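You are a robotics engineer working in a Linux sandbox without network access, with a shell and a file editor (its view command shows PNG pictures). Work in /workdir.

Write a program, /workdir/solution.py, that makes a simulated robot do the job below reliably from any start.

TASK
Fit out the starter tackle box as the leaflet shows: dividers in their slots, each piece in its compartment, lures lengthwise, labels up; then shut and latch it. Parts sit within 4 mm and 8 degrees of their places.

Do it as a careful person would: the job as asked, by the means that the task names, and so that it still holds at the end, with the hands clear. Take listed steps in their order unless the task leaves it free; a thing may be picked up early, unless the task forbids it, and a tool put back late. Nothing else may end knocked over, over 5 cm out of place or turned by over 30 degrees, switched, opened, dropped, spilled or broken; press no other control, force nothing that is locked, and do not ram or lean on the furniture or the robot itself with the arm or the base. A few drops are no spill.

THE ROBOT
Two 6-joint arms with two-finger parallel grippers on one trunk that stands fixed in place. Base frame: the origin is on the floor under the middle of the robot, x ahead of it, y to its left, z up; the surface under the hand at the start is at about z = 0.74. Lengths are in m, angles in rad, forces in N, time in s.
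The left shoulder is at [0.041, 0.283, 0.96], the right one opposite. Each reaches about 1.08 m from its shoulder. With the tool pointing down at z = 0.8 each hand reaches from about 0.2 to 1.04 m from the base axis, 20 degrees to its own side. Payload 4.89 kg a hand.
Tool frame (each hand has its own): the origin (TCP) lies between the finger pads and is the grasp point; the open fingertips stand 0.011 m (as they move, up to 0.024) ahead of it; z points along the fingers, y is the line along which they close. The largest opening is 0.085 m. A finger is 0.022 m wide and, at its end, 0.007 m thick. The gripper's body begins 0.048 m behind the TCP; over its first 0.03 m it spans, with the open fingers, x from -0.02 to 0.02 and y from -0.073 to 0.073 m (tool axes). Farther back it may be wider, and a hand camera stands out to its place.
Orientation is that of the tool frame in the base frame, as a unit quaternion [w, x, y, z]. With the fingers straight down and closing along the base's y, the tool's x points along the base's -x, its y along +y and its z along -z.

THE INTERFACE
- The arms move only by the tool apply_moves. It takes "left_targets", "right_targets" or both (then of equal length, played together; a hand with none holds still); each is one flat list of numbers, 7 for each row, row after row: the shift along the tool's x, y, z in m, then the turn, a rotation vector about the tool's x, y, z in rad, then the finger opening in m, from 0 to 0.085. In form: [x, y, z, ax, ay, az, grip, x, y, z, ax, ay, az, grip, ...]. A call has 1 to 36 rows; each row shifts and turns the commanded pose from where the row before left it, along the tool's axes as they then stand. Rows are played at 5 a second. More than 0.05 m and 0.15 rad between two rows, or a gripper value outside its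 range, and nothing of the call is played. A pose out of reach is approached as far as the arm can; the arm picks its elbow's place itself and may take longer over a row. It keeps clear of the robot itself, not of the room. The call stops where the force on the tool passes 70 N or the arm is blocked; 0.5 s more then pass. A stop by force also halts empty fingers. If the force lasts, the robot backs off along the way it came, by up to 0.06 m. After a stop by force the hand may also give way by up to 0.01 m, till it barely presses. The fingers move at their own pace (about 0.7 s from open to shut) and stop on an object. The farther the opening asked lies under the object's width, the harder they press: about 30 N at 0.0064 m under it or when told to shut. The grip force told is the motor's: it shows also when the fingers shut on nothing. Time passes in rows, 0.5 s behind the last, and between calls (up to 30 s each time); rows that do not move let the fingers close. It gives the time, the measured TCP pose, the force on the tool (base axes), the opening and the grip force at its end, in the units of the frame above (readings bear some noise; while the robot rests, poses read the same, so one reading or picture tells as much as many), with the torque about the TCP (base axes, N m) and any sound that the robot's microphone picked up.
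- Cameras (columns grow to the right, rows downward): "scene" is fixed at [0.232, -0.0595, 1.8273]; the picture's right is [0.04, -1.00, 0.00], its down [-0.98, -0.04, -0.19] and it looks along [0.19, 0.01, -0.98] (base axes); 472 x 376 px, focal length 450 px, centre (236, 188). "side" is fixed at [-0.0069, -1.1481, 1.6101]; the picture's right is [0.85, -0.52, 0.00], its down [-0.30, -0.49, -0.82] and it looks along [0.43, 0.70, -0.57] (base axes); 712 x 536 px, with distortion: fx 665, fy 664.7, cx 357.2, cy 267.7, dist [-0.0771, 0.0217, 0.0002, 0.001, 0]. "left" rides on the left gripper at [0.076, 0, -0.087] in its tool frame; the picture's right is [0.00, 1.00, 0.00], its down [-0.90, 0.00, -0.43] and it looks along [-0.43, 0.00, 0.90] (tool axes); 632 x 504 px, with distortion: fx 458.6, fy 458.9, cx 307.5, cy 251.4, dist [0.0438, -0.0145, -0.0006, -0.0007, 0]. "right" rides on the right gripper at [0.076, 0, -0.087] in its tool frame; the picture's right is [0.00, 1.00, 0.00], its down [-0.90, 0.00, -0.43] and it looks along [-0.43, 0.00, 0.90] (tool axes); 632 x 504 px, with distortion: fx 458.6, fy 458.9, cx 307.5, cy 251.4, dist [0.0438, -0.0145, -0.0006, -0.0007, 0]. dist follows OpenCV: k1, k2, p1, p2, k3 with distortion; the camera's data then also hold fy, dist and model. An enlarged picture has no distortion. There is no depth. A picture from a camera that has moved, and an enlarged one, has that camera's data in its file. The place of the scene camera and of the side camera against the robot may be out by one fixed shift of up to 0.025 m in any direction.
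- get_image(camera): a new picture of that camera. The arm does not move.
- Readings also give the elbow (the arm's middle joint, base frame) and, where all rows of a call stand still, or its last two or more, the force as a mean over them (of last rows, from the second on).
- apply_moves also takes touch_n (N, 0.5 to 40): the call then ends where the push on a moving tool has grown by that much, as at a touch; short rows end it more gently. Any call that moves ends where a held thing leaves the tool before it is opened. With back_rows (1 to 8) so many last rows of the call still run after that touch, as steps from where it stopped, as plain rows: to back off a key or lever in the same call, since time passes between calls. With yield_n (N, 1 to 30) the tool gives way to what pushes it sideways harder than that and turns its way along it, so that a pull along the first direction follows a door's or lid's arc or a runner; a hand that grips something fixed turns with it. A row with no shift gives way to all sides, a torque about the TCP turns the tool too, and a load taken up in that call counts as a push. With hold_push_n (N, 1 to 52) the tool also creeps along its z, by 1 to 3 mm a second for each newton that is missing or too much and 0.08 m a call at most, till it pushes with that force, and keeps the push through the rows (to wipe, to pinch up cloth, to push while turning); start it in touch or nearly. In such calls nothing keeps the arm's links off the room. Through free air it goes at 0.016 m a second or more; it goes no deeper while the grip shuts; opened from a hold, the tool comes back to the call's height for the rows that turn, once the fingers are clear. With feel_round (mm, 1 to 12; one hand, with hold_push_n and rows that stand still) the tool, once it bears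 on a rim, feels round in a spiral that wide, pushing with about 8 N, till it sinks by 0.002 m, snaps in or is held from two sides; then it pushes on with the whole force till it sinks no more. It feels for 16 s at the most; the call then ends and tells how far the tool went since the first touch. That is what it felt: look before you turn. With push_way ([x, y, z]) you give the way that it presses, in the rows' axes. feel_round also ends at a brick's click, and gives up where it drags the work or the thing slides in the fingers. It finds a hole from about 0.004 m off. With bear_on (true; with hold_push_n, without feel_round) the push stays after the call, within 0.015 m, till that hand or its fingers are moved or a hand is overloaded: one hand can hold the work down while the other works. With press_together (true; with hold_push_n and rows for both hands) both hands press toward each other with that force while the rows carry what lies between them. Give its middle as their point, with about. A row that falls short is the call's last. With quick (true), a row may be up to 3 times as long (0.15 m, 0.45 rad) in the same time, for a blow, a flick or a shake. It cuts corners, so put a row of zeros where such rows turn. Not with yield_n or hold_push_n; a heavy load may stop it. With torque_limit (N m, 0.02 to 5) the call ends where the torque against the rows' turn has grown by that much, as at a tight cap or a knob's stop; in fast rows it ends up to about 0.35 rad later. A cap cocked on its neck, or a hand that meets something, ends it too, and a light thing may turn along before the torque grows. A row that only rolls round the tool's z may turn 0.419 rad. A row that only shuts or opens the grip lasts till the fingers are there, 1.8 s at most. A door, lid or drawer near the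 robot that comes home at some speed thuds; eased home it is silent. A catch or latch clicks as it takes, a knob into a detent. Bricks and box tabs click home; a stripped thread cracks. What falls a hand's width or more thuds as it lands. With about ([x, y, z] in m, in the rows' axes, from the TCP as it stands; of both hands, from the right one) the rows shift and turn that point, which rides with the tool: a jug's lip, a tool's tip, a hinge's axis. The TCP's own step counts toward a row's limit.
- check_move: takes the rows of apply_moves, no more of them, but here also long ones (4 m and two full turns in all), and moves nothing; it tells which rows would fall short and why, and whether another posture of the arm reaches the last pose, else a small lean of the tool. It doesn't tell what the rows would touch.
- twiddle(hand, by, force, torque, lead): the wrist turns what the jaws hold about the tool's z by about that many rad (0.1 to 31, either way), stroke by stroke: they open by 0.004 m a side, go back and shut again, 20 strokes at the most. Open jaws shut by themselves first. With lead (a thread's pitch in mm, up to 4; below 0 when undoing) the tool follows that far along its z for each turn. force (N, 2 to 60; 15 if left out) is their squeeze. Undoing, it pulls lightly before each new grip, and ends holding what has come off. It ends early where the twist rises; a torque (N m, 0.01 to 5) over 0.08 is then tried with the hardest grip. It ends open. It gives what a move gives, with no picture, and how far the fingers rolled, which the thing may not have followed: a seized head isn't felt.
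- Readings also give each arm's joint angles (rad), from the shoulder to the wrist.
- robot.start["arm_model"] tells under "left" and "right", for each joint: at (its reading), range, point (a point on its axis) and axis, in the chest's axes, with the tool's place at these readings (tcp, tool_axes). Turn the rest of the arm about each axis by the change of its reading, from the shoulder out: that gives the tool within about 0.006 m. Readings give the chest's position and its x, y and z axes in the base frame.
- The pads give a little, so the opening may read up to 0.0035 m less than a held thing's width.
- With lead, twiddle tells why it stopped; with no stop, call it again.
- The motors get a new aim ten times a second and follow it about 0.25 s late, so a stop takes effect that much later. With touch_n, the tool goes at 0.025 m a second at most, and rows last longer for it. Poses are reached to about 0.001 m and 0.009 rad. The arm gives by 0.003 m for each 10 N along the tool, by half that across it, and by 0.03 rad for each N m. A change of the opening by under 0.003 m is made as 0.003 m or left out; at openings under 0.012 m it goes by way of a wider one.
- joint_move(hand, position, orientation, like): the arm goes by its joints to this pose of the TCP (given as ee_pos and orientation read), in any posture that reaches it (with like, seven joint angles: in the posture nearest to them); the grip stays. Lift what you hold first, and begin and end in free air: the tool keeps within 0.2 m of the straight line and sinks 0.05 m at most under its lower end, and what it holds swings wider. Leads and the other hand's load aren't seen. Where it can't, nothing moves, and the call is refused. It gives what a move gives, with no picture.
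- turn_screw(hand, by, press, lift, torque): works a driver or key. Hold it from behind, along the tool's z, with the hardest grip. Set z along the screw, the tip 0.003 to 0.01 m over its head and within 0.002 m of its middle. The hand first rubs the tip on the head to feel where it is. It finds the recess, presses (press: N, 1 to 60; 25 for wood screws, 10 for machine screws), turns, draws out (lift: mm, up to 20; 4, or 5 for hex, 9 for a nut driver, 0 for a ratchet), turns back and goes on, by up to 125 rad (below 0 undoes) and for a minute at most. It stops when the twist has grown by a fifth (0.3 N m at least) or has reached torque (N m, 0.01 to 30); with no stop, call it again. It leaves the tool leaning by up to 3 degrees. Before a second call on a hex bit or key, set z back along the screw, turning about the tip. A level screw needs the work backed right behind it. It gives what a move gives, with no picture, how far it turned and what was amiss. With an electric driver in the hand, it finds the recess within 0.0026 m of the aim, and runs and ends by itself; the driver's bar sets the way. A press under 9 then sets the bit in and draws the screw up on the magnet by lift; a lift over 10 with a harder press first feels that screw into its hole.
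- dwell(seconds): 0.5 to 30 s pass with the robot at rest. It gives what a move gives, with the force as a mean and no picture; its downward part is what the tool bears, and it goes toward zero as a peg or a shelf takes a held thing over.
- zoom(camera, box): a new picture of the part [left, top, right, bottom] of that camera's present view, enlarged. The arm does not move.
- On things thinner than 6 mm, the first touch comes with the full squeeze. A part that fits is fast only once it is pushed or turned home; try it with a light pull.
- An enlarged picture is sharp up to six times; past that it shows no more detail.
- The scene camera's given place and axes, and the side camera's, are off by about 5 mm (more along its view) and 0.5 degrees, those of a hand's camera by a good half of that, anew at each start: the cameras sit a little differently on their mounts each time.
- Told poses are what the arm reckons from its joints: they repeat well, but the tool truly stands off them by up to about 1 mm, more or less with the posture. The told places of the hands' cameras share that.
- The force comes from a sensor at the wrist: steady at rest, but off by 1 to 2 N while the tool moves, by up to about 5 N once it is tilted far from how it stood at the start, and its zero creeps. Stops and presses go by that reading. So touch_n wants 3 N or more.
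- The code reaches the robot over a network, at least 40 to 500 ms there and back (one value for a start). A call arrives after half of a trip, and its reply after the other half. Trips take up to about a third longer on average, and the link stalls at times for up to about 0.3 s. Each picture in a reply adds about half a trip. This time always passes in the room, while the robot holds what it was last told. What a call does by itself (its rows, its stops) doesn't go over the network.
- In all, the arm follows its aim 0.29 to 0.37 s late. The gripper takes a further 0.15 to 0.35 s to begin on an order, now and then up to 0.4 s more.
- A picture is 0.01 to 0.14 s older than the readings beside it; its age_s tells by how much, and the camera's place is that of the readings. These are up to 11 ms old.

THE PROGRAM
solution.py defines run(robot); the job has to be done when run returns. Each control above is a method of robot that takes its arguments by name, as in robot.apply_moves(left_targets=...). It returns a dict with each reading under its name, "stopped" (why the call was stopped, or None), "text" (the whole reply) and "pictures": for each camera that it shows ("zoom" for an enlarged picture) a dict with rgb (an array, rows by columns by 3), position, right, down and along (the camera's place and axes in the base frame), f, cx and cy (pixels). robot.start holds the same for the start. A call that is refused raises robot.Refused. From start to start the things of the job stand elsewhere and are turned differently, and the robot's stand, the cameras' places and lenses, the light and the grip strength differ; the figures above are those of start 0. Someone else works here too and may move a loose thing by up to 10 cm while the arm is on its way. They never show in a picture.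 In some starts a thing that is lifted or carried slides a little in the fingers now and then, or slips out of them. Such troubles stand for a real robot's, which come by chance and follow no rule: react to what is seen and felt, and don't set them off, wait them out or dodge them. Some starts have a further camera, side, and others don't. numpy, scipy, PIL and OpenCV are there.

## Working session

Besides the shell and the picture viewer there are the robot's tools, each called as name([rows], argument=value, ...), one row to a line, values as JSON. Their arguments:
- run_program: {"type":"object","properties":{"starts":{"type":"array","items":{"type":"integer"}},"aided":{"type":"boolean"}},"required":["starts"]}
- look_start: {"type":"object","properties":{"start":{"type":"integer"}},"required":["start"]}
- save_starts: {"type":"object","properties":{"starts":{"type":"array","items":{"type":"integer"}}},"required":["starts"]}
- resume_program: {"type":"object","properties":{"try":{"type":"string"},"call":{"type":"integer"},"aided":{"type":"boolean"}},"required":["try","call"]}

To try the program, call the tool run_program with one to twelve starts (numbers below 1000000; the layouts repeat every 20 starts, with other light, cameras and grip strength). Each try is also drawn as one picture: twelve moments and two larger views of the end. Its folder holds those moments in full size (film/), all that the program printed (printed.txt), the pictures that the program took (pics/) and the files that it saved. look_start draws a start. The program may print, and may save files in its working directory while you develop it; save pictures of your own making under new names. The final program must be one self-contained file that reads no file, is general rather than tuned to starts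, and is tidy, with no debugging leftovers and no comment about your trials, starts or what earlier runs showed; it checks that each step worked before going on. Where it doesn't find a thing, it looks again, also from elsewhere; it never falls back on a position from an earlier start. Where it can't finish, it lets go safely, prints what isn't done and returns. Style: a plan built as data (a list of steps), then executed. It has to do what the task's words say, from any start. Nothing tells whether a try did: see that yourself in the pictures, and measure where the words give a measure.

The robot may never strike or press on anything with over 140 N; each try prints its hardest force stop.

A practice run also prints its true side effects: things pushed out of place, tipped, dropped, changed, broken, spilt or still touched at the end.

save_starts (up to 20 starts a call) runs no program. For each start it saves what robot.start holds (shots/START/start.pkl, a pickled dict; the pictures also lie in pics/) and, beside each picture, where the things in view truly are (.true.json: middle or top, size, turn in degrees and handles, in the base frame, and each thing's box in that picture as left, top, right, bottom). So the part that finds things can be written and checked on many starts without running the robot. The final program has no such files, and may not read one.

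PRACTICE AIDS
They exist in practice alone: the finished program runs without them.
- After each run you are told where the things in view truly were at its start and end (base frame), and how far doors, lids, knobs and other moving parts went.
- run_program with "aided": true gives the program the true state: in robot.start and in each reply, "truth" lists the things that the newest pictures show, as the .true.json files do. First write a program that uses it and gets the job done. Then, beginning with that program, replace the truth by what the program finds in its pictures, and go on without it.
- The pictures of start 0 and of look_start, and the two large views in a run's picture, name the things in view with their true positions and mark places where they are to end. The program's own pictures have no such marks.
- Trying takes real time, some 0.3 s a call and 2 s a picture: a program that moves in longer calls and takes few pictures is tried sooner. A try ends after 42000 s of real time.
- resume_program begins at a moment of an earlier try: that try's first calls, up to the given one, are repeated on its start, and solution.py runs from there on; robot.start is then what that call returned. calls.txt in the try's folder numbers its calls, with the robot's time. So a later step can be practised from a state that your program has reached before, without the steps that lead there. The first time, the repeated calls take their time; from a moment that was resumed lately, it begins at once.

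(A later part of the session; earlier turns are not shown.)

```bash
cd /workdir && cat src/40_bench.py src/42_lid.py
```

```text
# ---------------------------------------------------------------- looking

class Bench:
    """What is known of the table, and the ways of looking at it."""

    def __init__(self, robot):
        self.robot, self.arms = robot, Arms(robot)
        self.fix = {hand: np.zeros(6) for hand in HANDS}
        self.wood = dict.fromkeys(HANDS)
        self.table = self.leaflet = self.box = self.rack = self.bar = None
        self.lid, self.fork = LID_OPEN, None
        self.seen, self.last_seen, self.overview = {}, {}, {}

    def blocks(self, *left_out, lid=None):
        """Everything that the arms have to keep clear of."""
        blocks = room_blocks(self.table[0].xy[0] - self.table[1][0]) + leaflet_blocks(self.leaflet)
        blocks += box_blocks(self.box, self.lid if lid is None else lid)
        blocks += [upright_block("rack", frame, [*-half, 0], [*half, RACK_TOP])
                   for frame, half in ((self.rack, RACK_HALF), (self.bar, BAR_HALF)) if frame]
        blocks += [part_block(name, frame) for name, frame in self.seen.items() if not self.in_box(frame)]
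        return [block for block in blocks if block.name not in left_out]

    def in_box(self, frame):
        return bool(self.box.covers(frame.origin, BOX_HALF))

    def in_rack(self, frame):
        return bool(self.rack and self.rack.covers(frame.origin, RACK_HALF))

    def ground(self, frame):
        """How high over the table a thing lies at that place."""
        return RACK_TOP if self.in_rack(frame) else FLOOR if self.in_box(frame) else 0.0

    def place(self, name):
        u, v, yaw = PLACES[name]
        return self.box.shifted(u, v, yaw, FLOOR)

    def lose(self, name, frame):
        self.seen.pop(name, None)
        self.last_seen[name] = frame

    # ------------------------------------------------------------ getting about

    def go(self, hand, goal, *left_out, grip=None, rest=2):
        self.arms.travel(hand, goal, self.blocks(*left_out), grip, rest)

    def park(self, hand):
        busy = self.fork and self.fork.hand == hand
        if not busy and np.linalg.norm((self.arms.aim[hand] - PARK[hand])[:3]) > 0.02:
            self.go(hand, PARK[hand], rest=0)

    def first_clear(self, hand, poses, *left_out, opening=None):
        """The first of the poses that the hand can get to, if any."""
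        blocks = self.blocks(*left_out)
        return next((tool for tool in poses if self.arms.clearance(hand, tool, blocks, opening)[0] > 0.003
                     and self.arms.route(hand, tool, blocks, opening)), None)

    def free_hands(self, point):
        """The hands that don't hold the lid, the nearer one first."""
        hands = [hand for hand in HANDS if not (self.fork and self.fork.hand == hand)]
        return sorted(hands, key=lambda hand: np.linalg.norm(self.arms.aim[hand][:3] - point))

    # ------------------------------------------------------------ taking pictures

    def picture(self, hand):
        arms = self.arms
        return Picture(self.robot.get_image(camera=hand)["pictures"][hand], arms.measured(hand),
                       arms.gap(hand), self.fix[hand], arms.load[hand], self.wood[hand])

    def in_sight(self, point, tool):
        """Whether the camera sees the point past the leaflet and the open lid."""
        camera = tool[:3] + tool_axes(tool) @ CAMERA_AT
        line = np.c_[point + np.linspace(0.2, 1, 20)[:, None] * (camera - point), np.full(20, 0.015)]
        return all(gap_to_block(line, block) > 0 for block in self.blocks()
                   if block.name == "leaflet" or (block.name == "lid" and self.lid))

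    def view(self, point, distance, pitch=0.3, turn_by=0.0, hand=None, yaw=None):
        """A picture of a point from the clear side that is nearest to `turn_by` off `yaw`,
        or else off the hand's own yaw."""
        for hand in [hand] if hand else self.free_hands(point):
            self.park(other_hand(hand))
            grip = None if self.arms.holds(hand) else 0.085
            swings = [way * (turn_by + more) for more in (0, 0.5, 1, 1.6, 2.4, 3.1) for way in (1, -1)]
            heading = self.arms.aim[hand][5] if yaw is None else yaw
            views = (looking_at(point, distance + farther, heading + swing, max(pitch, slant))
                     for farther, slant in ((0, 0), (0.03, 0.45), (0.08, 0.7), (0.1, 0.95)) for swing in swings)
            tool = self.first_clear(hand, (tool for tool in views if self.in_sight(point, tool)), opening=grip)
            if tool is not None:
                self.go(hand, tool, grip=grip)
                return self.picture(hand)
        raise Trouble("there is no place to look from")

    def views_of(self, point, distance, pitch, yaws):
        return [self.view(point, distance, pitch, yaw=yaw) for yaw in yaws]

    def views_of_table(self):
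        """Each hand's pictures of its half of the table."""
        arms, pictures = self.arms, {hand: [] for hand in HANDS}
        for hand in HANDS if self.box else ():
            self.park(hand)
        for x, *sides, lean in SURVEY:
            paths = {}
            for hand, y in zip(HANDS, sides):
                goal = unwound(hand, pose([x, y, SURVEY_HEIGHT], 0, (lean, 0)))
                risen = moved(arms.aim[hand], [0, 0, SURVEY_HEIGHT - arms.aim[hand][2]])
                paths[hand] = between([arms.aim[hand], risen, goal])
            arms.play(paths, dict.fromkeys(HANDS, 0.085), rest=1)
            for hand in HANDS:
                pictures[hand].append(self.picture(hand))
        return pictures

    def views_under_lid(self):
        return self.views_of(self.box.world([0, 0.17, 0]), 0.32, 0.8, self.box.yaw - ALL_ROUND[:7:3])

    def mask(self, pictures):
        """Masks out the leaflet, the lid, the latch and the dividers that have a known place."""
        hiding = [block for block in self.blocks() if block.name in ("leaflet", "lid", "latch")]
        hiding += [part_block(name, self.seen[name]) for name in DIVIDERS if name in self.seen]
        for picture, block in product(pictures, hiding):
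            picture.cover(block, 0.003 if block.name in DIVIDERS else 0.006)
        return pictures

    def hidden(self, picture, points):
        """Which points the rack or the box's walls hide from a picture."""
        def channel(spots):
            return np.round(self.box.local(spots)[..., 1] / CHANNELS["back"] + 2) * self.box.covers(spots, BOX_HALF)

        height = points[..., 2] - TABLE
        behind_rack = self.rack.covers(picture.slide(points, TABLE + RACK_TOP), RACK_HALF - 0.001)
        behind_wall = channel(points) != channel(picture.slide(points, TABLE + RIM))
        return (behind_rack & (height < RACK_TOP - 0.002)) | (behind_wall & (height < RIM))

    def chart(self, pictures):
        """A plan of the table top, to look for things that have no known place."""
        chart = Chart(self.mask(pictures), self.table[0].xy, self.table[1] + 0.03)
        chart.wanted = self.table[0].covers(chart.points, self.table[1] - 0.01)
        for name, frame in self.seen.items():
            if name in PIECES:
                chart.rule_out(frame, footprint(name) + 0.008)
        return chart

    # ------------------------------------------------------------ the first look round

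    def survey(self):
        """Finds the table, the leaflet and the box."""
        self.overview = self.views_of_table()
        self.wood = {hand: np.median([picture.table for picture in self.overview[hand]], 0) for hand in HANDS}
        chart = Chart(sum(self.overview.values(), []), step=0.004)
        (leaflet, leaflet_score), (box, box_score) = find_leaflet(chart), find_box(chart)
        if leaflet_score < 0.2 or box_score < 0.5:
            raise Trouble("the box or its leaflet is not in sight")
        self.table, self.leaflet, self.box = find_table(chart), leaflet, box

    def take_stock(self):
        """Notes where the parts are."""
        pictures = sum(self.overview.values(), [])
        self.note(self.chart(pictures))
        if self.rack is None or len(self.seen) < len(PARTS):
            self.note(self.chart(pictures + self.views_under_lid()))
        if self.rack is None:
            self.overview = self.views_of_table()
            raise Trouble("the rack is not in sight")

    def note(self, chart):
        """Notes the things that the chart shows and that have no known place yet."""
        if self.rack is None:
            rack, score = find_wooden(chart, RACK_HALF)
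            if score > 0.2:
                self.rack = rack
                self.seen.update({name: rack.shifted((k - 2.5) * RACK_PITCH, 0, np.pi / 2, RACK_FLOOR)
                                  for k, name in enumerate(DIVIDERS)})
        for name, part in PIECES.items():
            frame, score = (None, 0) if name in self.seen else find_part(chart, part)
            if score > 0.3:
                showing = [picture for picture in chart.pictures if picture.sample(frame.origin[None])[1][0]]
                if part.kind == "lure" and showing:
                    frame, _ = fit_upright(showing, part, frame, 0.012)
                self.seen[name] = frame
                chart.rule_out(frame, footprint(name) + 0.008)
        if self.rack and self.bar is None:
            chart.rule_out(self.rack, RACK_HALF + 0.04)
            bar, score = find_wooden(chart, BAR_HALF)
            self.bar = bar if score > 0.3 else None

    def calibrate(self, hand):
        self.park(other_hand(hand))
        views = [pose(self.box.world([*-0.02 * unit(yaw), 0.15]), self.box.yaw + yaw)
                 for yaw in np.arange(4) * np.pi / 2]
        views = sorted((unwound(hand, view) for view in views), key=lambda view: view[5])
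        views.insert(2, moved(views[1], spin(views[1][5]) @ [0, 0.05, 0.10]))
        pictures = []
        for view in views:
            view = self.first_clear(hand, [view, moved(view, [0, 0, 0.04])])
            if view is not None:
                self.go(hand, view, grip=0.085)
                pictures.append(self.picture(hand))
        fix, box, agreeing = calibrate(pictures, self.box)
        if agreeing < 0.7:
            self.seek_box(hand)
            raise Trouble(f"the {hand} camera's views of the box do not agree")
        self.fix[hand], self.box = fix, box
        for picture in self.overview[hand]:
            picture.correct(fix)

    # ------------------------------------------------------------ keeping track of box and rack

    def take_along(self, is_inside, start, end):
        """Moves the parts in the box, or in the rack, from one frame to another."""
        for name, frame in self.seen.items():
            if is_inside(frame):
                self.seen[name] = frame.carried(start, end)

    def move_box(self, box):
        self.take_along(self.in_box, self.box, box)
        self.box = box

    def move_rack(self, rack):
        self.take_along(self.in_rack, self.rack, rack)
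        self.rack = rack

    def seek_rack(self):
        """Finds the rack anew in case it has been moved."""
        chart = Chart([self.view(self.rack.origin, 0.46, 0.1)], self.rack.xy, (0.25, 0.25))
        rack, score = find_wooden(chart, RACK_HALF)
        if score > 0.3 and np.linalg.norm(rack.xy - self.rack.xy) > 0.012:
            self.move_rack(rack.shifted(0, 0, np.pi * (np.cos(rack.yaw - self.rack.yaw) < 0)))

    def follow_box(self, picture, reach=0.005):
        """Updates the box's pose from a picture, if that shows it near where it was."""
        box = fit_box(picture, self.box, reach) if self.lid else fit_shut_box(picture, self.box, reach)
        if box:
            self.move_box(box)
        return box is not None

    def seek_box(self, hand):
        """Finds the box roughly after it has been moved."""
        chart = Chart([self.view(self.box.origin, 0.46, 0.1, hand=hand)], self.box.xy, (0.3, 0.3))
        box, score = find_box(chart, self.box.yaw + np.arange(-1, 1, 0.03))
        if score > 0.5:
            self.move_box(box)

    def check_box(self, hand, reach=0.005):
        """Updates the box's pose, from where the hand is if it can; gives the picture that shows it."""
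        picture = self.picture(hand)
        return picture if self.follow_box(picture, reach) else self.look_at_box(hand)

    def look_at_box(self, hand=None):
        """Finds the box anew from above; gives the picture that shows it."""
        for attempt in range(4):
            from_latch = None if self.lid else self.box.yaw + np.pi / 2
            picture = self.view(self.box.world([0, -0.01, 0]), 0.28, 0.3, 0.6 * (attempt % 2), hand, from_latch)
            if self.follow_box(picture, 0.012) and self.follow_box(picture, 0.003):
                return picture
            if attempt == 1:
                self.seek_box(hand)
        raise Trouble("the box does not look as it should")

    # ------------------------------------------------------------ keeping track of the parts

    def locate(self, name, pictures, frame, reach):
        """Notes a part's pose if the pictures show it near `frame`, lying the same way up."""
        part = shaded(PARTS[name]) if name in PIECES and self.in_box(frame) else PARTS[name]
        found = recognise(pictures, part, frame, reach)
        untouched = name not in self.last_seen
        if found and part is DIVIDER and untouched:
            self.move_rack(self.rack.carried(frame, found))
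        if found:
            self.seen[name] = found
        return found is not None

    def examine_piece(self, name, frame):
        part, pictures = PARTS[name], []
        for turn_by in (0.0, 1.6, 1.6):
            pictures.append(self.view(centre_of(part, frame), 0.25, 0.1, turn_by))
            if self.in_box(frame):
                self.follow_box(pictures[-1])
            enough = part.kind == "tin" or len(pictures) > 1
            if enough and self.locate(name, pictures[-2:], frame, 0.014):
                return True
        return False

    def examine_divider(self, name, frame):
        """A divider that has been let go of may lie any way, so it is looked at from all round."""
        pitch = 0.3 if self.in_box(frame) else 0.6
        pictures = self.mask(self.views_of(frame.origin, 0.24, pitch, frame.yaw + ALL_ROUND[1::3]))
        for picture in pictures:
            picture.hides = self.hidden
        lump = carve(pictures, DIVIDER, frame)
        found = len(lump) > 100 and fit_divider(pictures, lump)
        if found:
            self.seen[name] = found
        return bool(found)

    def examine(self, name, frame):
        """Looks at a place closely, from several sides, and notes the part if it is there."""
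        self.lose(name, frame)
        return (self.examine_piece if name in PIECES else self.examine_divider)(name, frame)

    def pick_out(self, name, pictures):
        """Examines the likeliest places for a part in the pictures until it is found."""
        chart = self.chart(pictures)
        for _ in range(3):
            frame, score = find_part(chart, PARTS[name])
            if score < 0.25:
                break
            if self.examine(name, Frame(*frame.xy, frame.yaw, self.ground(frame))):
                return True
            chart.rule_out(frame, footprint(name) + 0.008)
        return False


# ---------------------------------------------------------------- the lid and its latch

class LidWork(Bench):
    """The lid is guided by a tab that lies loosely between the fingers."""

    def forks(self, hands, angle):
        """The ways of guiding the lid to an angle, best first."""
        blocks, found = self.blocks("lid", "box", "latch"), []
        for rank, (low, high) in enumerate(FORK_LEANS):
            for hand, side, flip in product(hands, (-1, 1), (0, 1)):
                fork = Fork(hand, side, flip, low, high)
                poses, _ = fork_track(self.box, fork, np.linspace(LID_OPEN, angle, 9))
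                poses = np.r_[[backed(poses[0], 0.05)], poses, [backed(poses[-1], 0.03)]]
                gap = self.arms.clearance(hand, poses, blocks, 0.03, PARK[other_hand(hand)]).min()
                if gap > 0.003:
                    found.append((min(gap, 0.02) * 50 - 0.4 * rank, fork))
        return [fork for _, fork in sorted(found, key=lambda entry: -entry[0])]

    def take_lid(self, angle, fork=None):
        """Takes the lid in a way that allows it to be guided to the angle."""
        fork = fork or next(iter(self.forks(HANDS, angle)), None)
        if fork is None:
            raise Trouble("no hand can guide the lid")
        self.look_at_box(fork.hand)
        (tool,), (opening,) = fork_track(self.box, fork, [max(self.lid, 0.02)])
        self.go(fork.hand, backed(tool, 0.045), grip=opening, rest=0)
        tool[5] = self.arms.aim[fork.hand][5]
        self.fork = fork
        if self.arms.line(fork.hand, tool, step=0.005, touch_n=4):
            self.leave_lid()
            raise Trouble("the fingers met the lid")

    def swing_lid(self, angle):
        hand = self.fork.hand
        step = 0.07 if max(angle, self.lid) > 0.3 else 0.012
        angles = np.linspace(self.lid, angle, int(abs(angle - self.lid) / step) + 2)[1:]
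        poses, openings = fork_track(self.box, self.fork, angles)
        poses[:, 5] = self.arms.aim[hand][5] + wrap(poses[:, 5] - self.arms.aim[hand][5])
        stopped = self.arms.play({hand: poses}, {hand: openings}, rest=1)
        self.lid = angles[np.linalg.norm((poses - self.arms.aim[hand])[:, :3], axis=1).argmin()]
        if stopped:
            raise Trouble("the lid did not swing freely")

    def hold_lid(self, angle, fork=None, lowest=None):
        """Brings the lid to an angle, and sees that it has come along."""
        self.take_lid(angle if lowest is None else lowest, fork)
        self.swing_lid(angle)
        if lid_rating(self.picture(self.fork.hand), self.box, angle) < 0.2:
            raise Trouble("the lid did not come along")

    def leave_lid(self):
        """Draws the fingers off the tab; the lid is then either shut or laid back."""
        hand, self.fork = self.fork.hand, None
        self.arms.line(hand, backed(self.arms.aim[hand], 0.045), step=0.012)
        self.lid = LID_OPEN if self.lid > 0.3 else 0.0

    def lay_lid_back(self):
        if self.fork:
            hand = self.fork.hand
            self.park(other_hand(hand))
            self.swing_lid(LID_OPEN)
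            self.leave_lid()
            self.park(hand)

    def shut_lid(self):
        if self.lid:
            self.hold_lid(1.0, lowest=0.0)
            self.swing_lid(0.2)
            self.swing_lid(0.01)
            self.leave_lid()
        self.look_at_box()

    def choose_latching(self):
        blocks, rated = self.blocks("box", "latch", "lid", "table"), []
        for hand, u, quarter, flip in product(HANDS, (0, -0.015, 0.015), range(4), (0, 1)):
            track, backing = flap_track(self.box, hand, u, quarter), backing_pose(self.box, other_hand(hand), flip)
            pushed = np.r_[track[::4], [moved(track[0], -0.006 * self.box.axes[:, 1])]]
            gap = min(self.arms.clearance(hand, pushed, blocks, 0, backing).min(),
                      self.arms.clearance(other_hand(hand), backing, blocks, 0.07, track[-1]).min())
            rated.append((min(gap, 0.025) - 0.4 * abs(u), gap, hand, track, backing))
        _, gap, hand, track, backing = max(rated, key=lambda entry: entry[0])
        if gap < -0.005:
            raise Trouble("there is no room for both hands at the latch")
        return hand, track, backing

    def press_latch(self, hand, track):
        """Feels for the flap's end, rolls the flap up and pushes it till it clicks."""
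        arms, inward = self.arms, self.box.axes[:, 1]
        self.go(hand, moved(track[0], -0.005 * inward + [0, 0, 0.06]), grip=0.0, rest=0)
        arms.line(hand, moved(track[0], -0.005 * inward), step=0.005, touch_n=4)
        if arms.line(hand, moved(track[0], 0.006 * inward), step=0.001, touch_n=3):
            track[:, :3] += ((arms.aim[hand] - track[0])[:3] @ inward) * inward
        track[:, :3] += 0.002 * inward
        arms.line(hand, *track[:14], step=0.004, rest=1)
        arms.line(hand, moved(arms.aim[hand], -0.006 * inward), moved(track[-1], -0.012 * inward))
        arms.line(hand, moved(track[-1], -0.002 * inward), step=0.003, rest=1)
        for _ in range(12):
            if "click" in arms.reading["text"] or np.linalg.norm(arms.force(hand)) > 55:
                break
            arms.line(hand, moved(arms.aim[hand], 0.002 * inward), rest=1)
        arms.line(hand, moved(arms.aim[hand], -0.008 * inward + [0, 0, 0.012]), step=0.003)
        arms.rise(hand, 0.05)

    def latch(self):
        """One hand stands behind the box while the other presses the latch."""
        if is_latched(self.look_at_box(), self.box):
            return
        hand, track, backing = self.choose_latching()
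        backer, behind = other_hand(hand), moved(backing, 0.005 * self.box.axes[:, 1])
        self.park(hand)
        self.go(backer, moved(behind, [0, 0, 0.04]), grip=0.07, rest=0)
        try:
            self.arms.line(backer, behind, backing, step=0.005, touch_n=4)
            self.press_latch(hand, track)
        finally:
            self.arms.line(backer, behind, moved(behind, [0, 0, 0.06]))
        if not is_latched(self.look_at_box(hand), self.box):
            raise Trouble("the latch has not taken")
```

```bash
cd /workdir && cat src/44_job.py
```

```text
# ---------------------------------------------------------------- picking parts up

class Picking(LidWork):
    """`grasp` tells what a hand holds. For a part that had fallen over, `askew` keeps the
    part's frame and the tool's pose as they were when it was picked."""

    def __init__(self, robot):
        super().__init__(robot)
        self.grasp = self.askew = None
        self.failed = []

    def search(self, name):
        """Finds a part that is not where it was: near that place first, then everywhere."""
        last = self.last_seen.get(name)
        if last and (self.examine(name, last)
                     or self.pick_out(name, self.views_of(last.origin, 0.38, 0.15, ALL_ROUND[:4:3]))):
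            return
        if not (self.pick_out(name, sum(self.views_of_table().values(), []))
                or self.pick_out(name, self.views_under_lid())):
            raise Trouble(f"the {name} is nowhere to be seen")

    def lying(self, name):
        return as_it_lies(PARTS[name], self.seen[name])

    def opening(self, name):
        part, frame = self.lying(name)
        return part.width + 0.005 if self.in_box(frame) else open_width(part)

    def over(self, grasp, rise):
        part, frame = self.lying(grasp.name)
        way_out = frame.axes[:, 2] if part is DIVIDER else np.array([0, 0, 1])
        return unwound(grasp.hand, moved(grasp_pose(part, frame, grasp.turn, grasp.lean), rise * way_out))

    # ------------------------------------------------------------ choosing a grasp

    def room(self, hand, poses, blocks, opening, partner=None):
        """How clear the hand is in all the poses, of things and of its own limits."""
        partner = PARK[other_hand(hand)] if partner is None else partner
        gap = self.arms.clearance(hand, poses, blocks, opening, partner).min()
        return min(gap, 0.02, 0.13 * arm_shape(hand, poses)[0].min())

    def grasp_room(self, grasp, with_route=False):
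        """How clear the hand is on its way down to a part."""
        name, hand, frame = grasp.name, grasp.hand, self.seen[grasp.name]
        poses = np.array([self.over(grasp, rise) for rise in (0, 0.035, HOVER)])
        partner = fork_track(self.box, grasp.fork, [grasp.lid])[0][0] if grasp.fork else PARK[other_hand(hand)]
        blocks = self.blocks(lid=grasp.lid)
        if with_route and not self.arms.route(hand, poses[-1], blocks, self.opening(name), partner):
            return 0.0
        left_out, slack = [name, "table", "rack" if self.in_rack(frame) else None], 0.0
        if self.in_box(frame):
            blocks += wall_blocks(self.box) + [part_block(*entry) for entry in self.seen.items()]
            left_out, slack = [*left_out, "box"], 0.005
        blocks = [block for block in blocks if block.name not in left_out]
        return slack + self.room(hand, poses, blocks, self.opening(name), partner)

    def release_rooms(self, grasp):
        """How clear the hand is over the part's place, for each turn that it may have there."""
        part, rooms = PARTS[grasp.name], {}
        blocks = self.blocks(grasp.name, "table", "box", "latch", lid=LID_OPEN)
        for turn_by in place_turns(part, grasp.turn, grasp.lean):
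            tool = grasp_pose(part, self.place(grasp.name), turn_by, grasp.lean)
            rooms[turn_by] = self.room(grasp.hand, stacked(tool, 0.025, 0.05, 0.11), blocks, release_width(part))
        return rooms

    def placing_grasps(self, name):
        """The grasps with which a part can be put into its place, and their merits."""
        options = []
        for hand, lean in product(HANDS, LEANS):
            grasps = [Grasp(name, hand, turn_by, lean) for turn_by in grasp_turns(PARTS[name])]
            rooms = [max(self.release_rooms(grasp).values(), default=0) for grasp in grasps[:2]]
            options += [(room - 0.07 * abs(lean), grasp) for grasp, room in zip(grasps, cycle(rooms)) if room > 0.002]
        return options

    def best_grasp(self, options, least_room):
        """The best option with that much room, if any; the other hand holds the lid away if it must."""
        for angle in (None, *np.radians([60, 45, 30])):
            grasps = options
            if angle:
                forks = {hand: self.forks([other_hand(hand)], angle)[:4] for hand in HANDS}
                grasps = [(merit, grasp._replace(fork=fork, lid=angle))
                          for merit, grasp in options for fork in forks[grasp.hand]]
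            rated = [(self.grasp_room(grasp), merit, grasp) for merit, grasp in grasps]
            rated.sort(key=lambda entry: -entry[0] - entry[1])
            for grasp in [grasp for room, _, grasp in rated if room > least_room][:8]:
                if self.grasp_room(grasp, with_route=True):
                    return grasp
        return None

    def choose_grasp(self, name):
        """A grasp that takes a part to its place, or else one that passes it to the other hand."""
        part, frame = self.lying(name)
        placing = self.placing_grasps(name)
        able = {grasp.hand for _, grasp in placing}
        passing = [(0.04 * (other_hand(hand) in able) - 0.07 * abs(lean), Grasp(name, hand, turn_by, lean))
                   for hand, lean, turn_by in product(HANDS, LEANS, grasp_turns(part))]
        for options in (placing, passing) if part is PARTS[name] else (passing,):
            options = [(merit - 0.01 * frame.xy[1] * mirror(grasp.hand)[1] - 0.02 * self.failed.count(grasp[:4]),
                        grasp) for merit, grasp in options]
            grasp = self.best_grasp(options, 0.004) or self.best_grasp(options, 0.0005)
            if grasp:
                return grasp
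        raise Trouble(f"no hand can take the {name}")

    # ------------------------------------------------------------ taking hold

    def aim_at(self, grasp, reach):
        """Corrects the part's pose from where the hand is."""
        name, before = grasp.name, self.seen[grasp.name]
        if not self.locate(name, [self.picture(grasp.hand)], before, reach):
            self.arms.line(grasp.hand, self.over(grasp, HOVER))
            if name in DIVIDERS and name not in self.last_seen:
                self.seek_rack()
            self.lose(name, self.seen[name])
            raise Trouble(f"the {name} is no longer where it was")
        if abs(wrap(self.seen[name].yaw - before.yaw)) > 0.5 and PARTS[name].kind == "lure":
            raise Trouble(f"the {name} lies the other way round")

    def close_in(self, grasp):
        """Brings the open fingers to just over a part. A divider shows best from the side."""
        hand, (part, frame) = grasp.hand, self.lying(grasp.name)
        hover = self.over(grasp, HOVER)
        offsets = list(product((0.03, 0), (0.03, -0.03))) if part is DIVIDER else []
        lookout = self.first_clear(hand, [moved(hover, spin(hover[5]) @ [*offset, 0]) for offset in offsets])
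        self.go(hand, hover if lookout is None else lookout, grip=self.opening(grasp.name))
        self.aim_at(grasp, 0.014)
        top = max(part.height + 0.006, (RIM + 0.004 - frame.level) * self.in_box(frame), 0.015)
        above = top - tip_height(part)
        self.arms.line(hand, self.over(grasp, 0.05), self.over(grasp, above), rest=2)
        if part is not DIVIDER:
            self.aim_at(grasp, 0.005)
            self.arms.line(hand, self.over(grasp, above))

    def pick(self, grasp):
        arms, name, hand = self.arms, grasp.name, grasp.hand
        if grasp.fork:
            self.hold_lid(grasp.lid, grasp.fork)
        self.park(other_hand(hand))
        self.close_in(grasp)
        (part, frame), true_frame = self.lying(name), self.seen[name]
        down, lifted, hover = (self.over(grasp, rise) for rise in (0, 0.025, HOVER))
        slack = 0.006 if part.kind == "plate" else 0.002
        if arms.line(hand, down, step=0.005, touch_n=4) and arms.aim[hand][2] > down[2] + slack:
            arms.line(hand, hover, step=0.01)
            self.failed.append(grasp[:4])
            self.lose(name, true_frame)
            raise Trouble(f"the fingers met something beside the {name}")
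        arms.set_grip(hand, part.width - 0.008)
        tool = arms.measured(hand)
        if not arms.line(hand, lifted, step=0.008):
            arms.line(hand, hover, step=0.02, rest=1)
        self.lose(name, true_frame)
        if not arms.holds(hand):
            arms.line(hand, hover, step=0.02)
            raise Trouble(f"the {name} has not come along")
        self.grasp, arms.load[hand] = grasp, load_shape(part, frame, tool)
        self.askew = None if part is PARTS[name] else (true_frame, tool)
        self.lay_lid_back()

    def forget_load(self):
        self.arms.load[self.grasp.hand] = NO_LOAD
        self.grasp = self.askew = None

    def check_load(self):
        """Notes it if the part is no longer between the fingers."""
        if self.grasp and not self.arms.holds(self.grasp.hand):
            name, hand = self.grasp[:2]
            below = Frame(*self.arms.aim[hand][:2], self.arms.aim[hand][5])
            self.lose(name, below.shifted(0, 0, 0, self.ground(below)))
            self.forget_load()
            raise Trouble(f"the {name} has slipped out")

    # ------------------------------------------------------------ turning a fallen part up

    def choose_meeting(self):
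        """The other hand's grasp, and the poses of both hands as it takes the held part over."""
        name, giver = self.grasp[:2]
        part, taker, blocks = PARTS[name], other_hand(giver), self.blocks()
        options = [(merit, grasp) for merit, grasp in self.placing_grasps(name) if grasp.hand == taker]
        lean = max(options)[1].lean if options else 0
        best = (0.0, None)
        for frame in meeting_frames(part, taker):
            give = carried(self.askew[1], self.askew[0], frame)
            giving = self.room(giver, np.array([give, backed(give, 0.06)]), blocks, self.arms.gap(giver))
            for turn_by in grasp_turns(part) if giving > best[0] else ():
                take = grasp_pose(part, frame, turn_by, lean)
                poses = np.array([backed(take, distance) for distance in (0, 0.04, 0.08)])
                taking = self.room(taker, poses, blocks, open_width(part), give)
                merit = min(giving, taking) - 0.0005 * (np.hypot(*give[3:5]) ** 2 + np.hypot(*take[3:5]) ** 2)
                if merit > best[0]:
                    best = merit, (Grasp(name, taker, turn_by, lean), frame, give, take)
        return best[1]

    def hand_over(self):
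        """The other hand takes the held part by its top."""
        arms, giver = self.arms, self.grasp.hand
        arms.load[giver] = NO_LOAD
        meeting = self.choose_meeting()
        if meeting is None:
            raise Trouble(f"the hands cannot pass the {self.grasp.name}")
        grasp, frame, give, take = meeting
        part, taker = PARTS[grasp.name], grasp.hand
        self.park(taker)
        self.go(giver, give)
        self.go(taker, backed(take, 0.08), grip=open_width(part))
        self.check_load()
        take[5] = arms.aim[taker][5]
        if arms.line(taker, backed(take, 0.025), step=0.012) or arms.line(taker, take, step=0.005, touch_n=4):
            arms.line(taker, backed(take, 0.08), step=0.012)
            raise Trouble(f"the {taker} hand met something beside the {grasp.name}")
        arms.set_grip(taker, part.width - 0.008)
        if not arms.holds(taker):
            arms.line(taker, backed(take, 0.08), step=0.012)
            raise Trouble(f"the {taker} hand has not got the {grasp.name}")
        arms.set_grip(giver, min(0.085, arms.gap(giver) + 0.02))
        arms.line(giver, backed(arms.aim[giver], 0.06), step=0.012)
        self.grasp, self.askew, arms.load[taker] = grasp, None, load_shape(part, frame, take)
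        self.park(giver)
```

```bash
cd /workdir && cat src/46_job.py src/50_plan.py; cat dev/a2.py dev/d1.py dev/ed.py dev/ev.py
```

```text
# ---------------------------------------------------------------- putting parts down

class Job(Picking):
    """Takes the parts to their places."""

    def over_place(self, turn_by, rise):
        name, hand, _, lean = self.grasp[:4]
        return unwound(hand, moved(grasp_pose(PARTS[name], self.place(name), turn_by, lean), [0, 0, rise]))

    def bring_over_place(self, rise):
        """Carries the held part to over its place; gives the hand's turn against the place."""
        arms, hand = self.arms, self.grasp.hand
        self.park(other_hand(hand))
        rooms = self.release_rooms(self.grasp)
        goals = {turn_by: self.over_place(turn_by, rise) for turn_by in rooms if rooms[turn_by] > 0}
        for turn_by in sorted(goals, key=lambda key: 0.001 * abs(goals[key][5] - arms.aim[hand][5]) - rooms[key]):
            if arms.route(hand, goals[turn_by], self.blocks()):
                self.go(hand, goals[turn_by])
                self.check_box(hand)
                if np.linalg.norm(self.over_place(turn_by, rise) - arms.aim[hand]) > 0.03:
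                    self.go(hand, self.over_place(turn_by, rise))
                return turn_by
        name = self.grasp.name
        self.set_aside()
        raise Trouble(f"the {hand} hand cannot take the {name} to its place")

    def thread_divider(self, turn_by):
        """Brings the held divider's foot into its slot, feeling round if it stands on the ribs."""
        arms, hand = self.arms, self.grasp.hand
        stopped = arms.line(hand, self.over_place(turn_by, 0.028), step=0.0015, touch_n=9)
        self.check_load()
        if stopped:
            arms.feel_in(hand)

    def put(self):
        """Lowers the held part into its place and lets go once it is down."""
        arms, (name, hand, _, lean) = self.arms, self.grasp[:4]
        part = PARTS[name]
        above, drop = RIM + 0.006 - FLOOR, drop_height(part, lean)
        turn_by = self.bring_over_place(above + 0.052)
        arms.line(hand, self.over_place(turn_by, above), step=0.025, rest=2)
        self.check_load()
        if part is DIVIDER:
            self.thread_divider(turn_by)
        down = self.over_place(turn_by, drop - 0.0003)
        arms.line(hand, np.r_[arms.aim[hand][:2], down[2:]], step=0.004, touch_n=9 if part is DIVIDER else 5)
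        self.check_load()
        short = (arms.measured(hand) - down)[2]
        if short > (0.018 if part is DIVIDER else 0.009):
            arms.rise(hand, above - drop - short, step=0.007)
            raise Trouble(f"the {name} does not go into its place")
        arms.set_grip(hand, release_width(part))
        self.forget_load()
        self.seen[name] = self.place(name)
        arms.rise(hand, max(above - drop - 0.002, 0.01), step=0.007)
        arms.rise(hand, 0.05, rest=2)

    def set_aside(self):
        """Sets the held part down on a free spot in the middle of the table."""
        name, hand, turn_by, lean = self.grasp[:4]
        part = as_it_lies(PARTS[name], self.askew[0])[0] if self.askew else PARTS[name]
        points = self.table[0].world(grid(*self.table[1] - 0.07, 0.03, 0.02)).reshape(-1, 3)
        balls = np.c_[points, np.zeros(len(points))][:, None]
        room = np.min([gap_to_block(balls, block) for block in self.blocks("table")], axis=0)
        points = sorted(points[room > 0.075], key=lambda point: np.hypot(point[0] - 0.5, point[1]))
        for point, yaw in product(points[:60], ALL_ROUND[::3]):
            frame = Frame(*point[:2], yaw)
            above, down = stacked(unwound(hand, grasp_pose(part, frame, turn_by, lean)), 0.03, 0)
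            if self.first_clear(hand, [above]) is not None:
                self.go(hand, above)
                self.arms.line(hand, down, step=0.005, touch_n=4)
                self.arms.set_grip(hand, release_width(part))
                self.forget_load()
                self.lose(name, frame)
                self.arms.rise(hand, 0.05, step=0.012)
                return
        raise Trouble(f"there is no free spot for the {name}")

    # ------------------------------------------------------------ checking and putting right

    def touch_down(self, point, yaws):
        """Lowers the shut fingers till they touch at about that point. Gives the hand, and
        how far over the point it stopped."""
        blocks = self.blocks("box")
        for hand in self.free_hands(point):
            self.park(other_hand(hand))
            tools = [unwound(hand, fingertip_pose(point, yaw, lean)) for lean in LEANS for yaw in yaws]
            tools.sort(key=lambda tool: abs(tool[5] - self.arms.aim[hand][5]) + 40 * np.hypot(*tool[3:5]))
            for tool in tools:
                above = moved(tool, [0, 0, TABLE + RIM + 0.015 - point[2]])
                if (self.room(hand, stacked(tool, 0, 0.04), blocks, 0.0) > 0.004
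                        and self.first_clear(hand, [above], opening=0.0) is not None):
                    self.arms.set_grip(hand, 0.0)
                    self.go(hand, above, rest=1)
                    if not self.arms.line(hand, moved(tool, [0, 0, 0.003]), step=0.004, touch_n=3):
                        self.arms.line(hand, moved(tool, [0, 0, -0.005]), step=0.001, touch_n=3)
                    return hand, (self.arms.measured(hand) - tool)[2]
        raise Trouble("no hand can reach into the box there")

    def press_divider(self, name):
        """Presses a divider home if it stands proud; tells whether its top is just under the rim."""
        place = self.place(name)
        hand, height = self.touch_down(place.world([0, 0.003, DIVIDER.height]), place.yaw + ALL_ROUND[::6])
        if height > 0.002:
            before = self.arms.measured(hand)[2]
            self.arms.rise(hand, -height, step=0.002, touch_n=15)
            height += self.arms.measured(hand)[2] - before
        self.arms.rise(hand, 0.04)
        return abs(height) < 0.003

    def check_divider(self, name):
        """A divider is home if it shows in line with its slot and feels level with the rim."""
        picture = self.check_box(self.free_hands(self.box.origin)[0], 0.009)
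        if slot_error(picture, self.place(name)) > 0.002 or not self.press_divider(name):
            self.lose(name, self.place(name))
            raise Trouble(f"the {name} does not stand in its slot")

    def misfit(self, name):
        """The shift that would bring a part to its place, and how far it is turned from it."""
        part, frame, place = PARTS[name], self.seen[name], self.place(name)
        if part.kind != "lure":
            return np.r_[place.xy - frame.xy, 0], 0.0
        # A lure may lie on either side, with its hooks one way or the other.
        shifts = [np.r_[place.xy - frame.shifted(0, v).xy, 0] for v in (0, 2 * LURE_AXIS)]
        return min(shifts, key=np.linalg.norm), abs(wrap(frame.yaw - place.yaw))

    def near_place(self, name):
        shift, turned = self.misfit(name)
        reach = 0.024 if name in PIECES else 0.0025
        return self.seen[name].upright and np.linalg.norm(shift) < reach and turned < 0.12

    def drag(self, name, shift):
        """Draws a piece along with the fingertips; a ball rolls half as far as they go."""
        arms, part = self.arms, PARTS[name]
        top = self.seen[name].world([0, LURE_AXIS * (part.kind == "lure"), part.height])
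        hand, _ = self.touch_down(top + shift * 0.002 / np.linalg.norm(shift), self.box.yaw + ALL_ROUND[::3])
        pressed = moved(arms.aim[hand], [0, 0, -0.0012])
        arms.line(hand, pressed, moved(pressed, shift * (1.7 if part.kind == "ball" else 1)), step=0.001)
        arms.rise(hand, 0.01, step=0.003)
        arms.rise(hand, 0.04)

    def check_piece(self, name):
        """Looks at a piece in its compartment, and brings it to the middle."""
        for _ in range(4):
            if not (self.examine(name, self.seen[name]) and self.near_place(name)):
                break
            shift, _ = self.misfit(name)
            if np.linalg.norm(shift) < 0.003:
                return
            grasp = self.best_grasp(self.placing_grasps(name), 0.004) if PARTS[name].kind == "ball" else None
            if grasp:
                self.pick(grasp)
                self.put()
            else:
                self.drag(name, shift)
            self.seen[name] = self.place(name)
        raise Trouble(f"the {name} does not sit in its place")

    def stow(self, name):
        """Takes a part from wherever it is to its place."""
        if self.grasp is None:
            if name not in self.seen:
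                self.search(name)
            if not self.near_place(name):
                self.pick(self.choose_grasp(name))
        if self.askew:
            self.hand_over()
        if self.grasp:
            self.put()
        (self.check_piece if name in PIECES else self.check_divider)(name)

    # ------------------------------------------------------------ carrying out a step

    def tried(self, what, action, *arguments):
        """Runs an action; if it fails, prints why. Tells whether it worked."""
        try:
            action(*arguments)
            return True
        except Exception as trouble:
            print(f"{what}: {trouble}")
            return False

    def carry_out(self, step):
        self.check_load()
        self.lay_lid_back()
        getattr(self, step.action)(*step.arguments)

    def attempt(self, step):
        """Carries out a step, trying again after trouble; tells whether it is done."""
        if any(self.tried(describe(step), self.carry_out, step) for _ in range(TRIES)):
            return True
        self.let_go()
        return False

    def let_go(self):
        """Lays the lid back, sets down what is held and takes the hands away."""
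        self.tried("let go", self.check_load)
        self.tried("let go", self.lay_lid_back)
        if self.grasp:
            self.tried("let go", self.set_aside)
        for hand in HANDS if self.box else ():
            self.tried("let go", self.park, hand)


# ---------------------------------------------------------------- the plan

def slot(channel, number):
    return SLOTS[number], CHANNELS[channel], np.pi / 2


def compartment(channel, left, right):
    """The middle between two slots; 0 and 5 are the side walls."""
    ends = {0: WALL - BOX_HALF[0] - 0.001, **SLOTS, 5: BOX_HALF[0] - WALL + 0.001}
    return (ends[left] + ends[right]) / 2, CHANNELS[channel], 0.0


PLACES = {
    "divider 1": slot("back", 1), "divider 2": slot("back", 4),
    "divider 3": slot("middle", 1), "divider 4": slot("middle", 3),
    "divider 5": slot("front", 2), "divider 6": slot("front", 4),
    "leader spool": compartment("back", 0, 1), "split shot tin": compartment("back", 4, 5),
    "bead jar": compartment("middle", 0, 1), "hook tin": compartment("front", 4, 5),
    "popper": compartment("back", 1, 4), "green crankbait": compartment("middle", 3, 5),
    "purple crankbait": compartment("front", 0, 2),
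    "bobber": compartment("middle", 1, 3), "sinker": compartment("front", 2, 4),
}

Step = namedtuple("Step", "action arguments", defaults=[()])
TRIES, ROUNDS = 6, 2

# Stage after stage; within a stage the order is free, so a step that fails comes again later.
PLAN = [
    [Step("survey")],
    [Step("calibrate", (hand,)) for hand in HANDS],
    [Step("take_stock")],
    [Step("stow", (name,)) for name in DIVIDERS],
    [Step("stow", (name,)) for name in PLACES if name in PIECES],
    # Stowing a piece that is in its place only checks it once more.
    [Step("stow", (name,)) for name in PLACES if name in PIECES],
    [Step("shut_lid")],
    [Step("latch")],
]


def describe(step):
    return " ".join([step.action.replace("_", " "), *step.arguments])


def run(robot):
    job = Job(robot)
    for number, steps in enumerate(PLAN):
        for _ in range(ROUNDS):
            steps = [step for step in steps if not job.attempt(step)]
        if steps:
            undone = dict.fromkeys(map(describe, sum(PLAN[number + 1:], steps)))
            print("Not done:", ", ".join(undone))
            return
    job.let_go()
    print("The box is fitted out, shut and latched.")


import pickle, traceback, inspect, builtins
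EV=open('events.txt','w')
def print(*a): builtins.print(*a,file=EV,flush=True)
np.set_printoptions(precision=1,suppress=True,linewidth=170)
def named(truth):
    out={}; k=1; c=0
    for t in truth:
        n=t['name']
        if n=='divider': n=f'divider {k}'; k+=1
        elif n=='crankbait': n=('green crankbait','purple crankbait')[c]; c+=1
        elif n.endswith('tackle box'): n='box'
        elif 'sinker' in n: n='sinker'
        out[n]=t
    return out
def tframe(t): return Frame(*t['centre'][:2],np.radians(t['yaw']))
LOG=[]; Plain=Job
class Job(Plain):
    tag=''; truth={}
    def __init__(self,robot):
        job=self
        class R:
            def __getattr__(s,n): return getattr(robot,n)
            def apply_moves(s,**k):
                r=robot.apply_moves(**k)
                if r['stopped'] and 'as was asked' not in r['stopped']: print('  %.0f STOP'%r['time'],r['stopped'][:110])
                for l in r['text'].split('\n'):
                    if 'heard' in l: print('  %.0f'%r['time'],l)
                return r
            def get_image(s,**k):
                r=robot.get_image(**k); job.rawpic=r['pictures'][k['camera']]; job.raw=r.get('truth',[]); job.truth=named(job.raw); return r
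        super().__init__(R())
    def now(self): return '  %.0f'%self.arms.reading['time']
    def picture(self,hand):
        p=super().picture(hand); d=dict(self.rawpic); st=[f.function for f in inspect.stack()[1:6] if f.function not in('view','<listcomp>','views_of')]
        d['rgb']=cv2.imencode('.jpg',d['rgb'][...,::-1],[cv2.IMWRITE_JPEG_QUALITY,95,cv2.IMWRITE_JPEG_SAMPLING_FACTOR,cv2.IMWRITE_JPEG_SAMPLING_FACTOR_444])[1]
        LOG.append(dict(name=st[0],by=st[1],part=self.tag,hand=hand,pic=d,truth=self.raw,tool=p.tool,gap=self.arms.gap(hand),fix=self.fix[hand],load=self.arms.load[hand],wood=self.wood[hand],seen={n:(f.origin,f.axes) for n,f in self.seen.items()},time=self.arms.reading['time'],lid=self.lid,box=self.box and (*self.box.xy,self.box.yaw)))
        return p
    def attempt(self,step):
        self.tag=step.arguments[0] if step.arguments else step.action; print('%.0f >'%self.arms.reading['time'],describe(step))
        ok=super().attempt(step)
        if 'box' in self.truth and self.tag in PIECES and self.tag in self.truth:
            B=tframe(self.truth['box']); t=self.truth[self.tag]; print('  RESULT',self.tag,(B.local(t['centre'])[:2]-PLACES[self.tag][:2])*1e3,'yaw %.0f tilt %.0f'%(np.degrees(wrap(np.radians(t['yaw'])-B.yaw)),t['tilt']),'boxerr',B.local(self.box.origin)[:2]*1e3)
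        if step.action=='take_stock' and self.box: print('  seen',len(self.seen),'rack',self.rack and self.rack.xy*1e3,'bar',self.bar and self.bar.xy*1e3)
        pickle.dump(dict(table=self.table and (self.table[0].xy,self.table[1]),leaflet=self.leaflet and (*self.leaflet.xy,self.leaflet.yaw)),open('room.pkl','wb'))
        return ok
    def carry_out(self,step):
        try: super().carry_out(step)
        except Trouble: raise
        except Exception: print('  Error',traceback.format_exc()[-600:]); raise
    def hand_over(self):
        print(self.now(),'hand over'); super().hand_over(); self.picture(self.grasp.hand); self.inhand()
    def inhand(self):
        g=self.grasp; tool=self.arms.measured(g.hand); c=[t for t in self.raw if np.linalg.norm(t['centre']-tool[:3])<.06]
        if c: print('  inhand',(c[0]['centre']-tool[:3])@tool_axes(tool)*1e3,'tilt',c[0]['tilt'],'tool %.0f'%np.degrees(np.hypot(*tool[3:5])))
    def examine_divider(self,name,frame):
        ok=super().examine_divider(name,frame); D=[t for t in self.raw if t['name']=='divider']
        if ok and D:
            f=self.seen[name]; c=centre_of(DIVIDER,f); t=min(D,key=lambda t:np.linalg.norm(t['centre']-c))
            print(self.now(),'DIV err',(c-t['centre'])*1e3,'tilt %.0f true %.0f'%(np.degrees(np.arccos(f.axes[2,2])),t['tilt']),'z',t['foot_top_z'],self.lying(name)[0].kind)
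        else: print(self.now(),'MISS',name)
        return ok
    def pick(self,g):
        print(self.now(),'pick',g.hand,'lean',g.lean,g.fork and round(np.degrees(g.lid)) or ''); super().pick(g)
    def locate(self,name,pictures,frame,reach):
        ok=super().locate(name,pictures,frame,reach)
        if not ok: print(self.now(),'MISS',name,len(pictures))
        elif name in PIECES and name in self.truth:
            e=(self.seen[name].xy-self.truth[name]['centre'][:2])*1e3
            if np.linalg.norm(e)>2.5: print(self.now(),'LOCERR',name,e,len(pictures))
        return ok
    def follow_box(self,picture,reach=.005):
        old=self.box; ok=super().follow_box(picture,reach); d=np.linalg.norm(old.xy-self.box.xy)
        if not ok or d>.002: print(self.now(),'BOX',ok,'%.1f'%(d*1e3),inspect.stack()[1].function)
        return ok
    def touch_down(self,point,yaws):
        r=super().touch_down(point,yaws); print(self.now(),'touch %.1f'%(r[1]*1e3),self.misfit(self.tag)[0][:2]*1e3 if self.tag in PIECES else ''); return r
_se=slot_error
def slot_error(p,f):
    e=_se(p,f)
    if e>.001: print('  slot error %.1f'%(e*1e3))
    return e
_run=run
def run(robot):
    try: _run(robot)
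    except Exception: print(traceback.format_exc()); builtins.print('CRASH')
    pickle.dump(LOG,open('log.pkl','wb'))


def _drop(self,name):
    rng=np.random.default_rng(int(abs(self.box.xy[0])*1e6)+int(name[-1])); g=self.choose_grasp(name); self.pick(g); a=self.arms; h=g.hand
    low=self.over_rack=a.aim[h].copy(); low[2]-=rng.uniform(.0,.05); low[:2]+=rng.uniform(-.004,.004,2); low[3:5]+=rng.uniform(-.15,.15,2)
    a.line(h,low,rest=1); a.set_grip(h,.02); a.rise(h,.04); self.last_seen[name]=self.last_seen[name]; self.forget_load()
Job.drop=_drop
PLAN[3:]=[[Step(a,(n,)) for n in DIVIDERS for a in('drop','stow')]]; ROUNDS=1; TRIES=4
def sub(path,old,new,count=1):
    p='/workdir/src/'+path if not path.startswith('/') else path; s=open(p).read()
    assert s.count(old)>=1,(path,old[:60])
    assert count!=1 or s.count(old)==1,('many',path,old[:60])
    open(p,'w').write(s.replace(old,new))
def cut(path,start,end,new):
    p='/workdir/src/'+path if not path.startswith('/') else path; s=open(p).read()
    a=s.index(start); b=s.index(end,a+1) if end else len(s)
    open(p,'w').write(s[:a]+new+s[b:])
import sys,glob,re,collections
for f in sorted(glob.glob(f'/workdir/runs/{sys.argv[1]}_start*/events.txt')):
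    s=f.split('start')[1].split('/')[0]
    if len(sys.argv)>2 and s not in sys.argv[2:]: continue
    C=collections.Counter(); last=''
    for l in open(f):
        l=l.rstrip()
        if ' > ' in l: last=l.split()[0]; continue
        if l.startswith('  '):
            m=re.search(r'(MISS.*|LOCERR \w+ \w*|BOX False.*|heard: (?!click).*|STOP (?!.*(sank|held from)).{0,70}|Error.*)',l)
            if m: C[m[1][:80]]+=1
        elif l: C[l[:130]]+=1
    print('==',s,'t',last,'; '.join(k+(f' x{n}' if n>1 else '') for k,n in C.items()))
```

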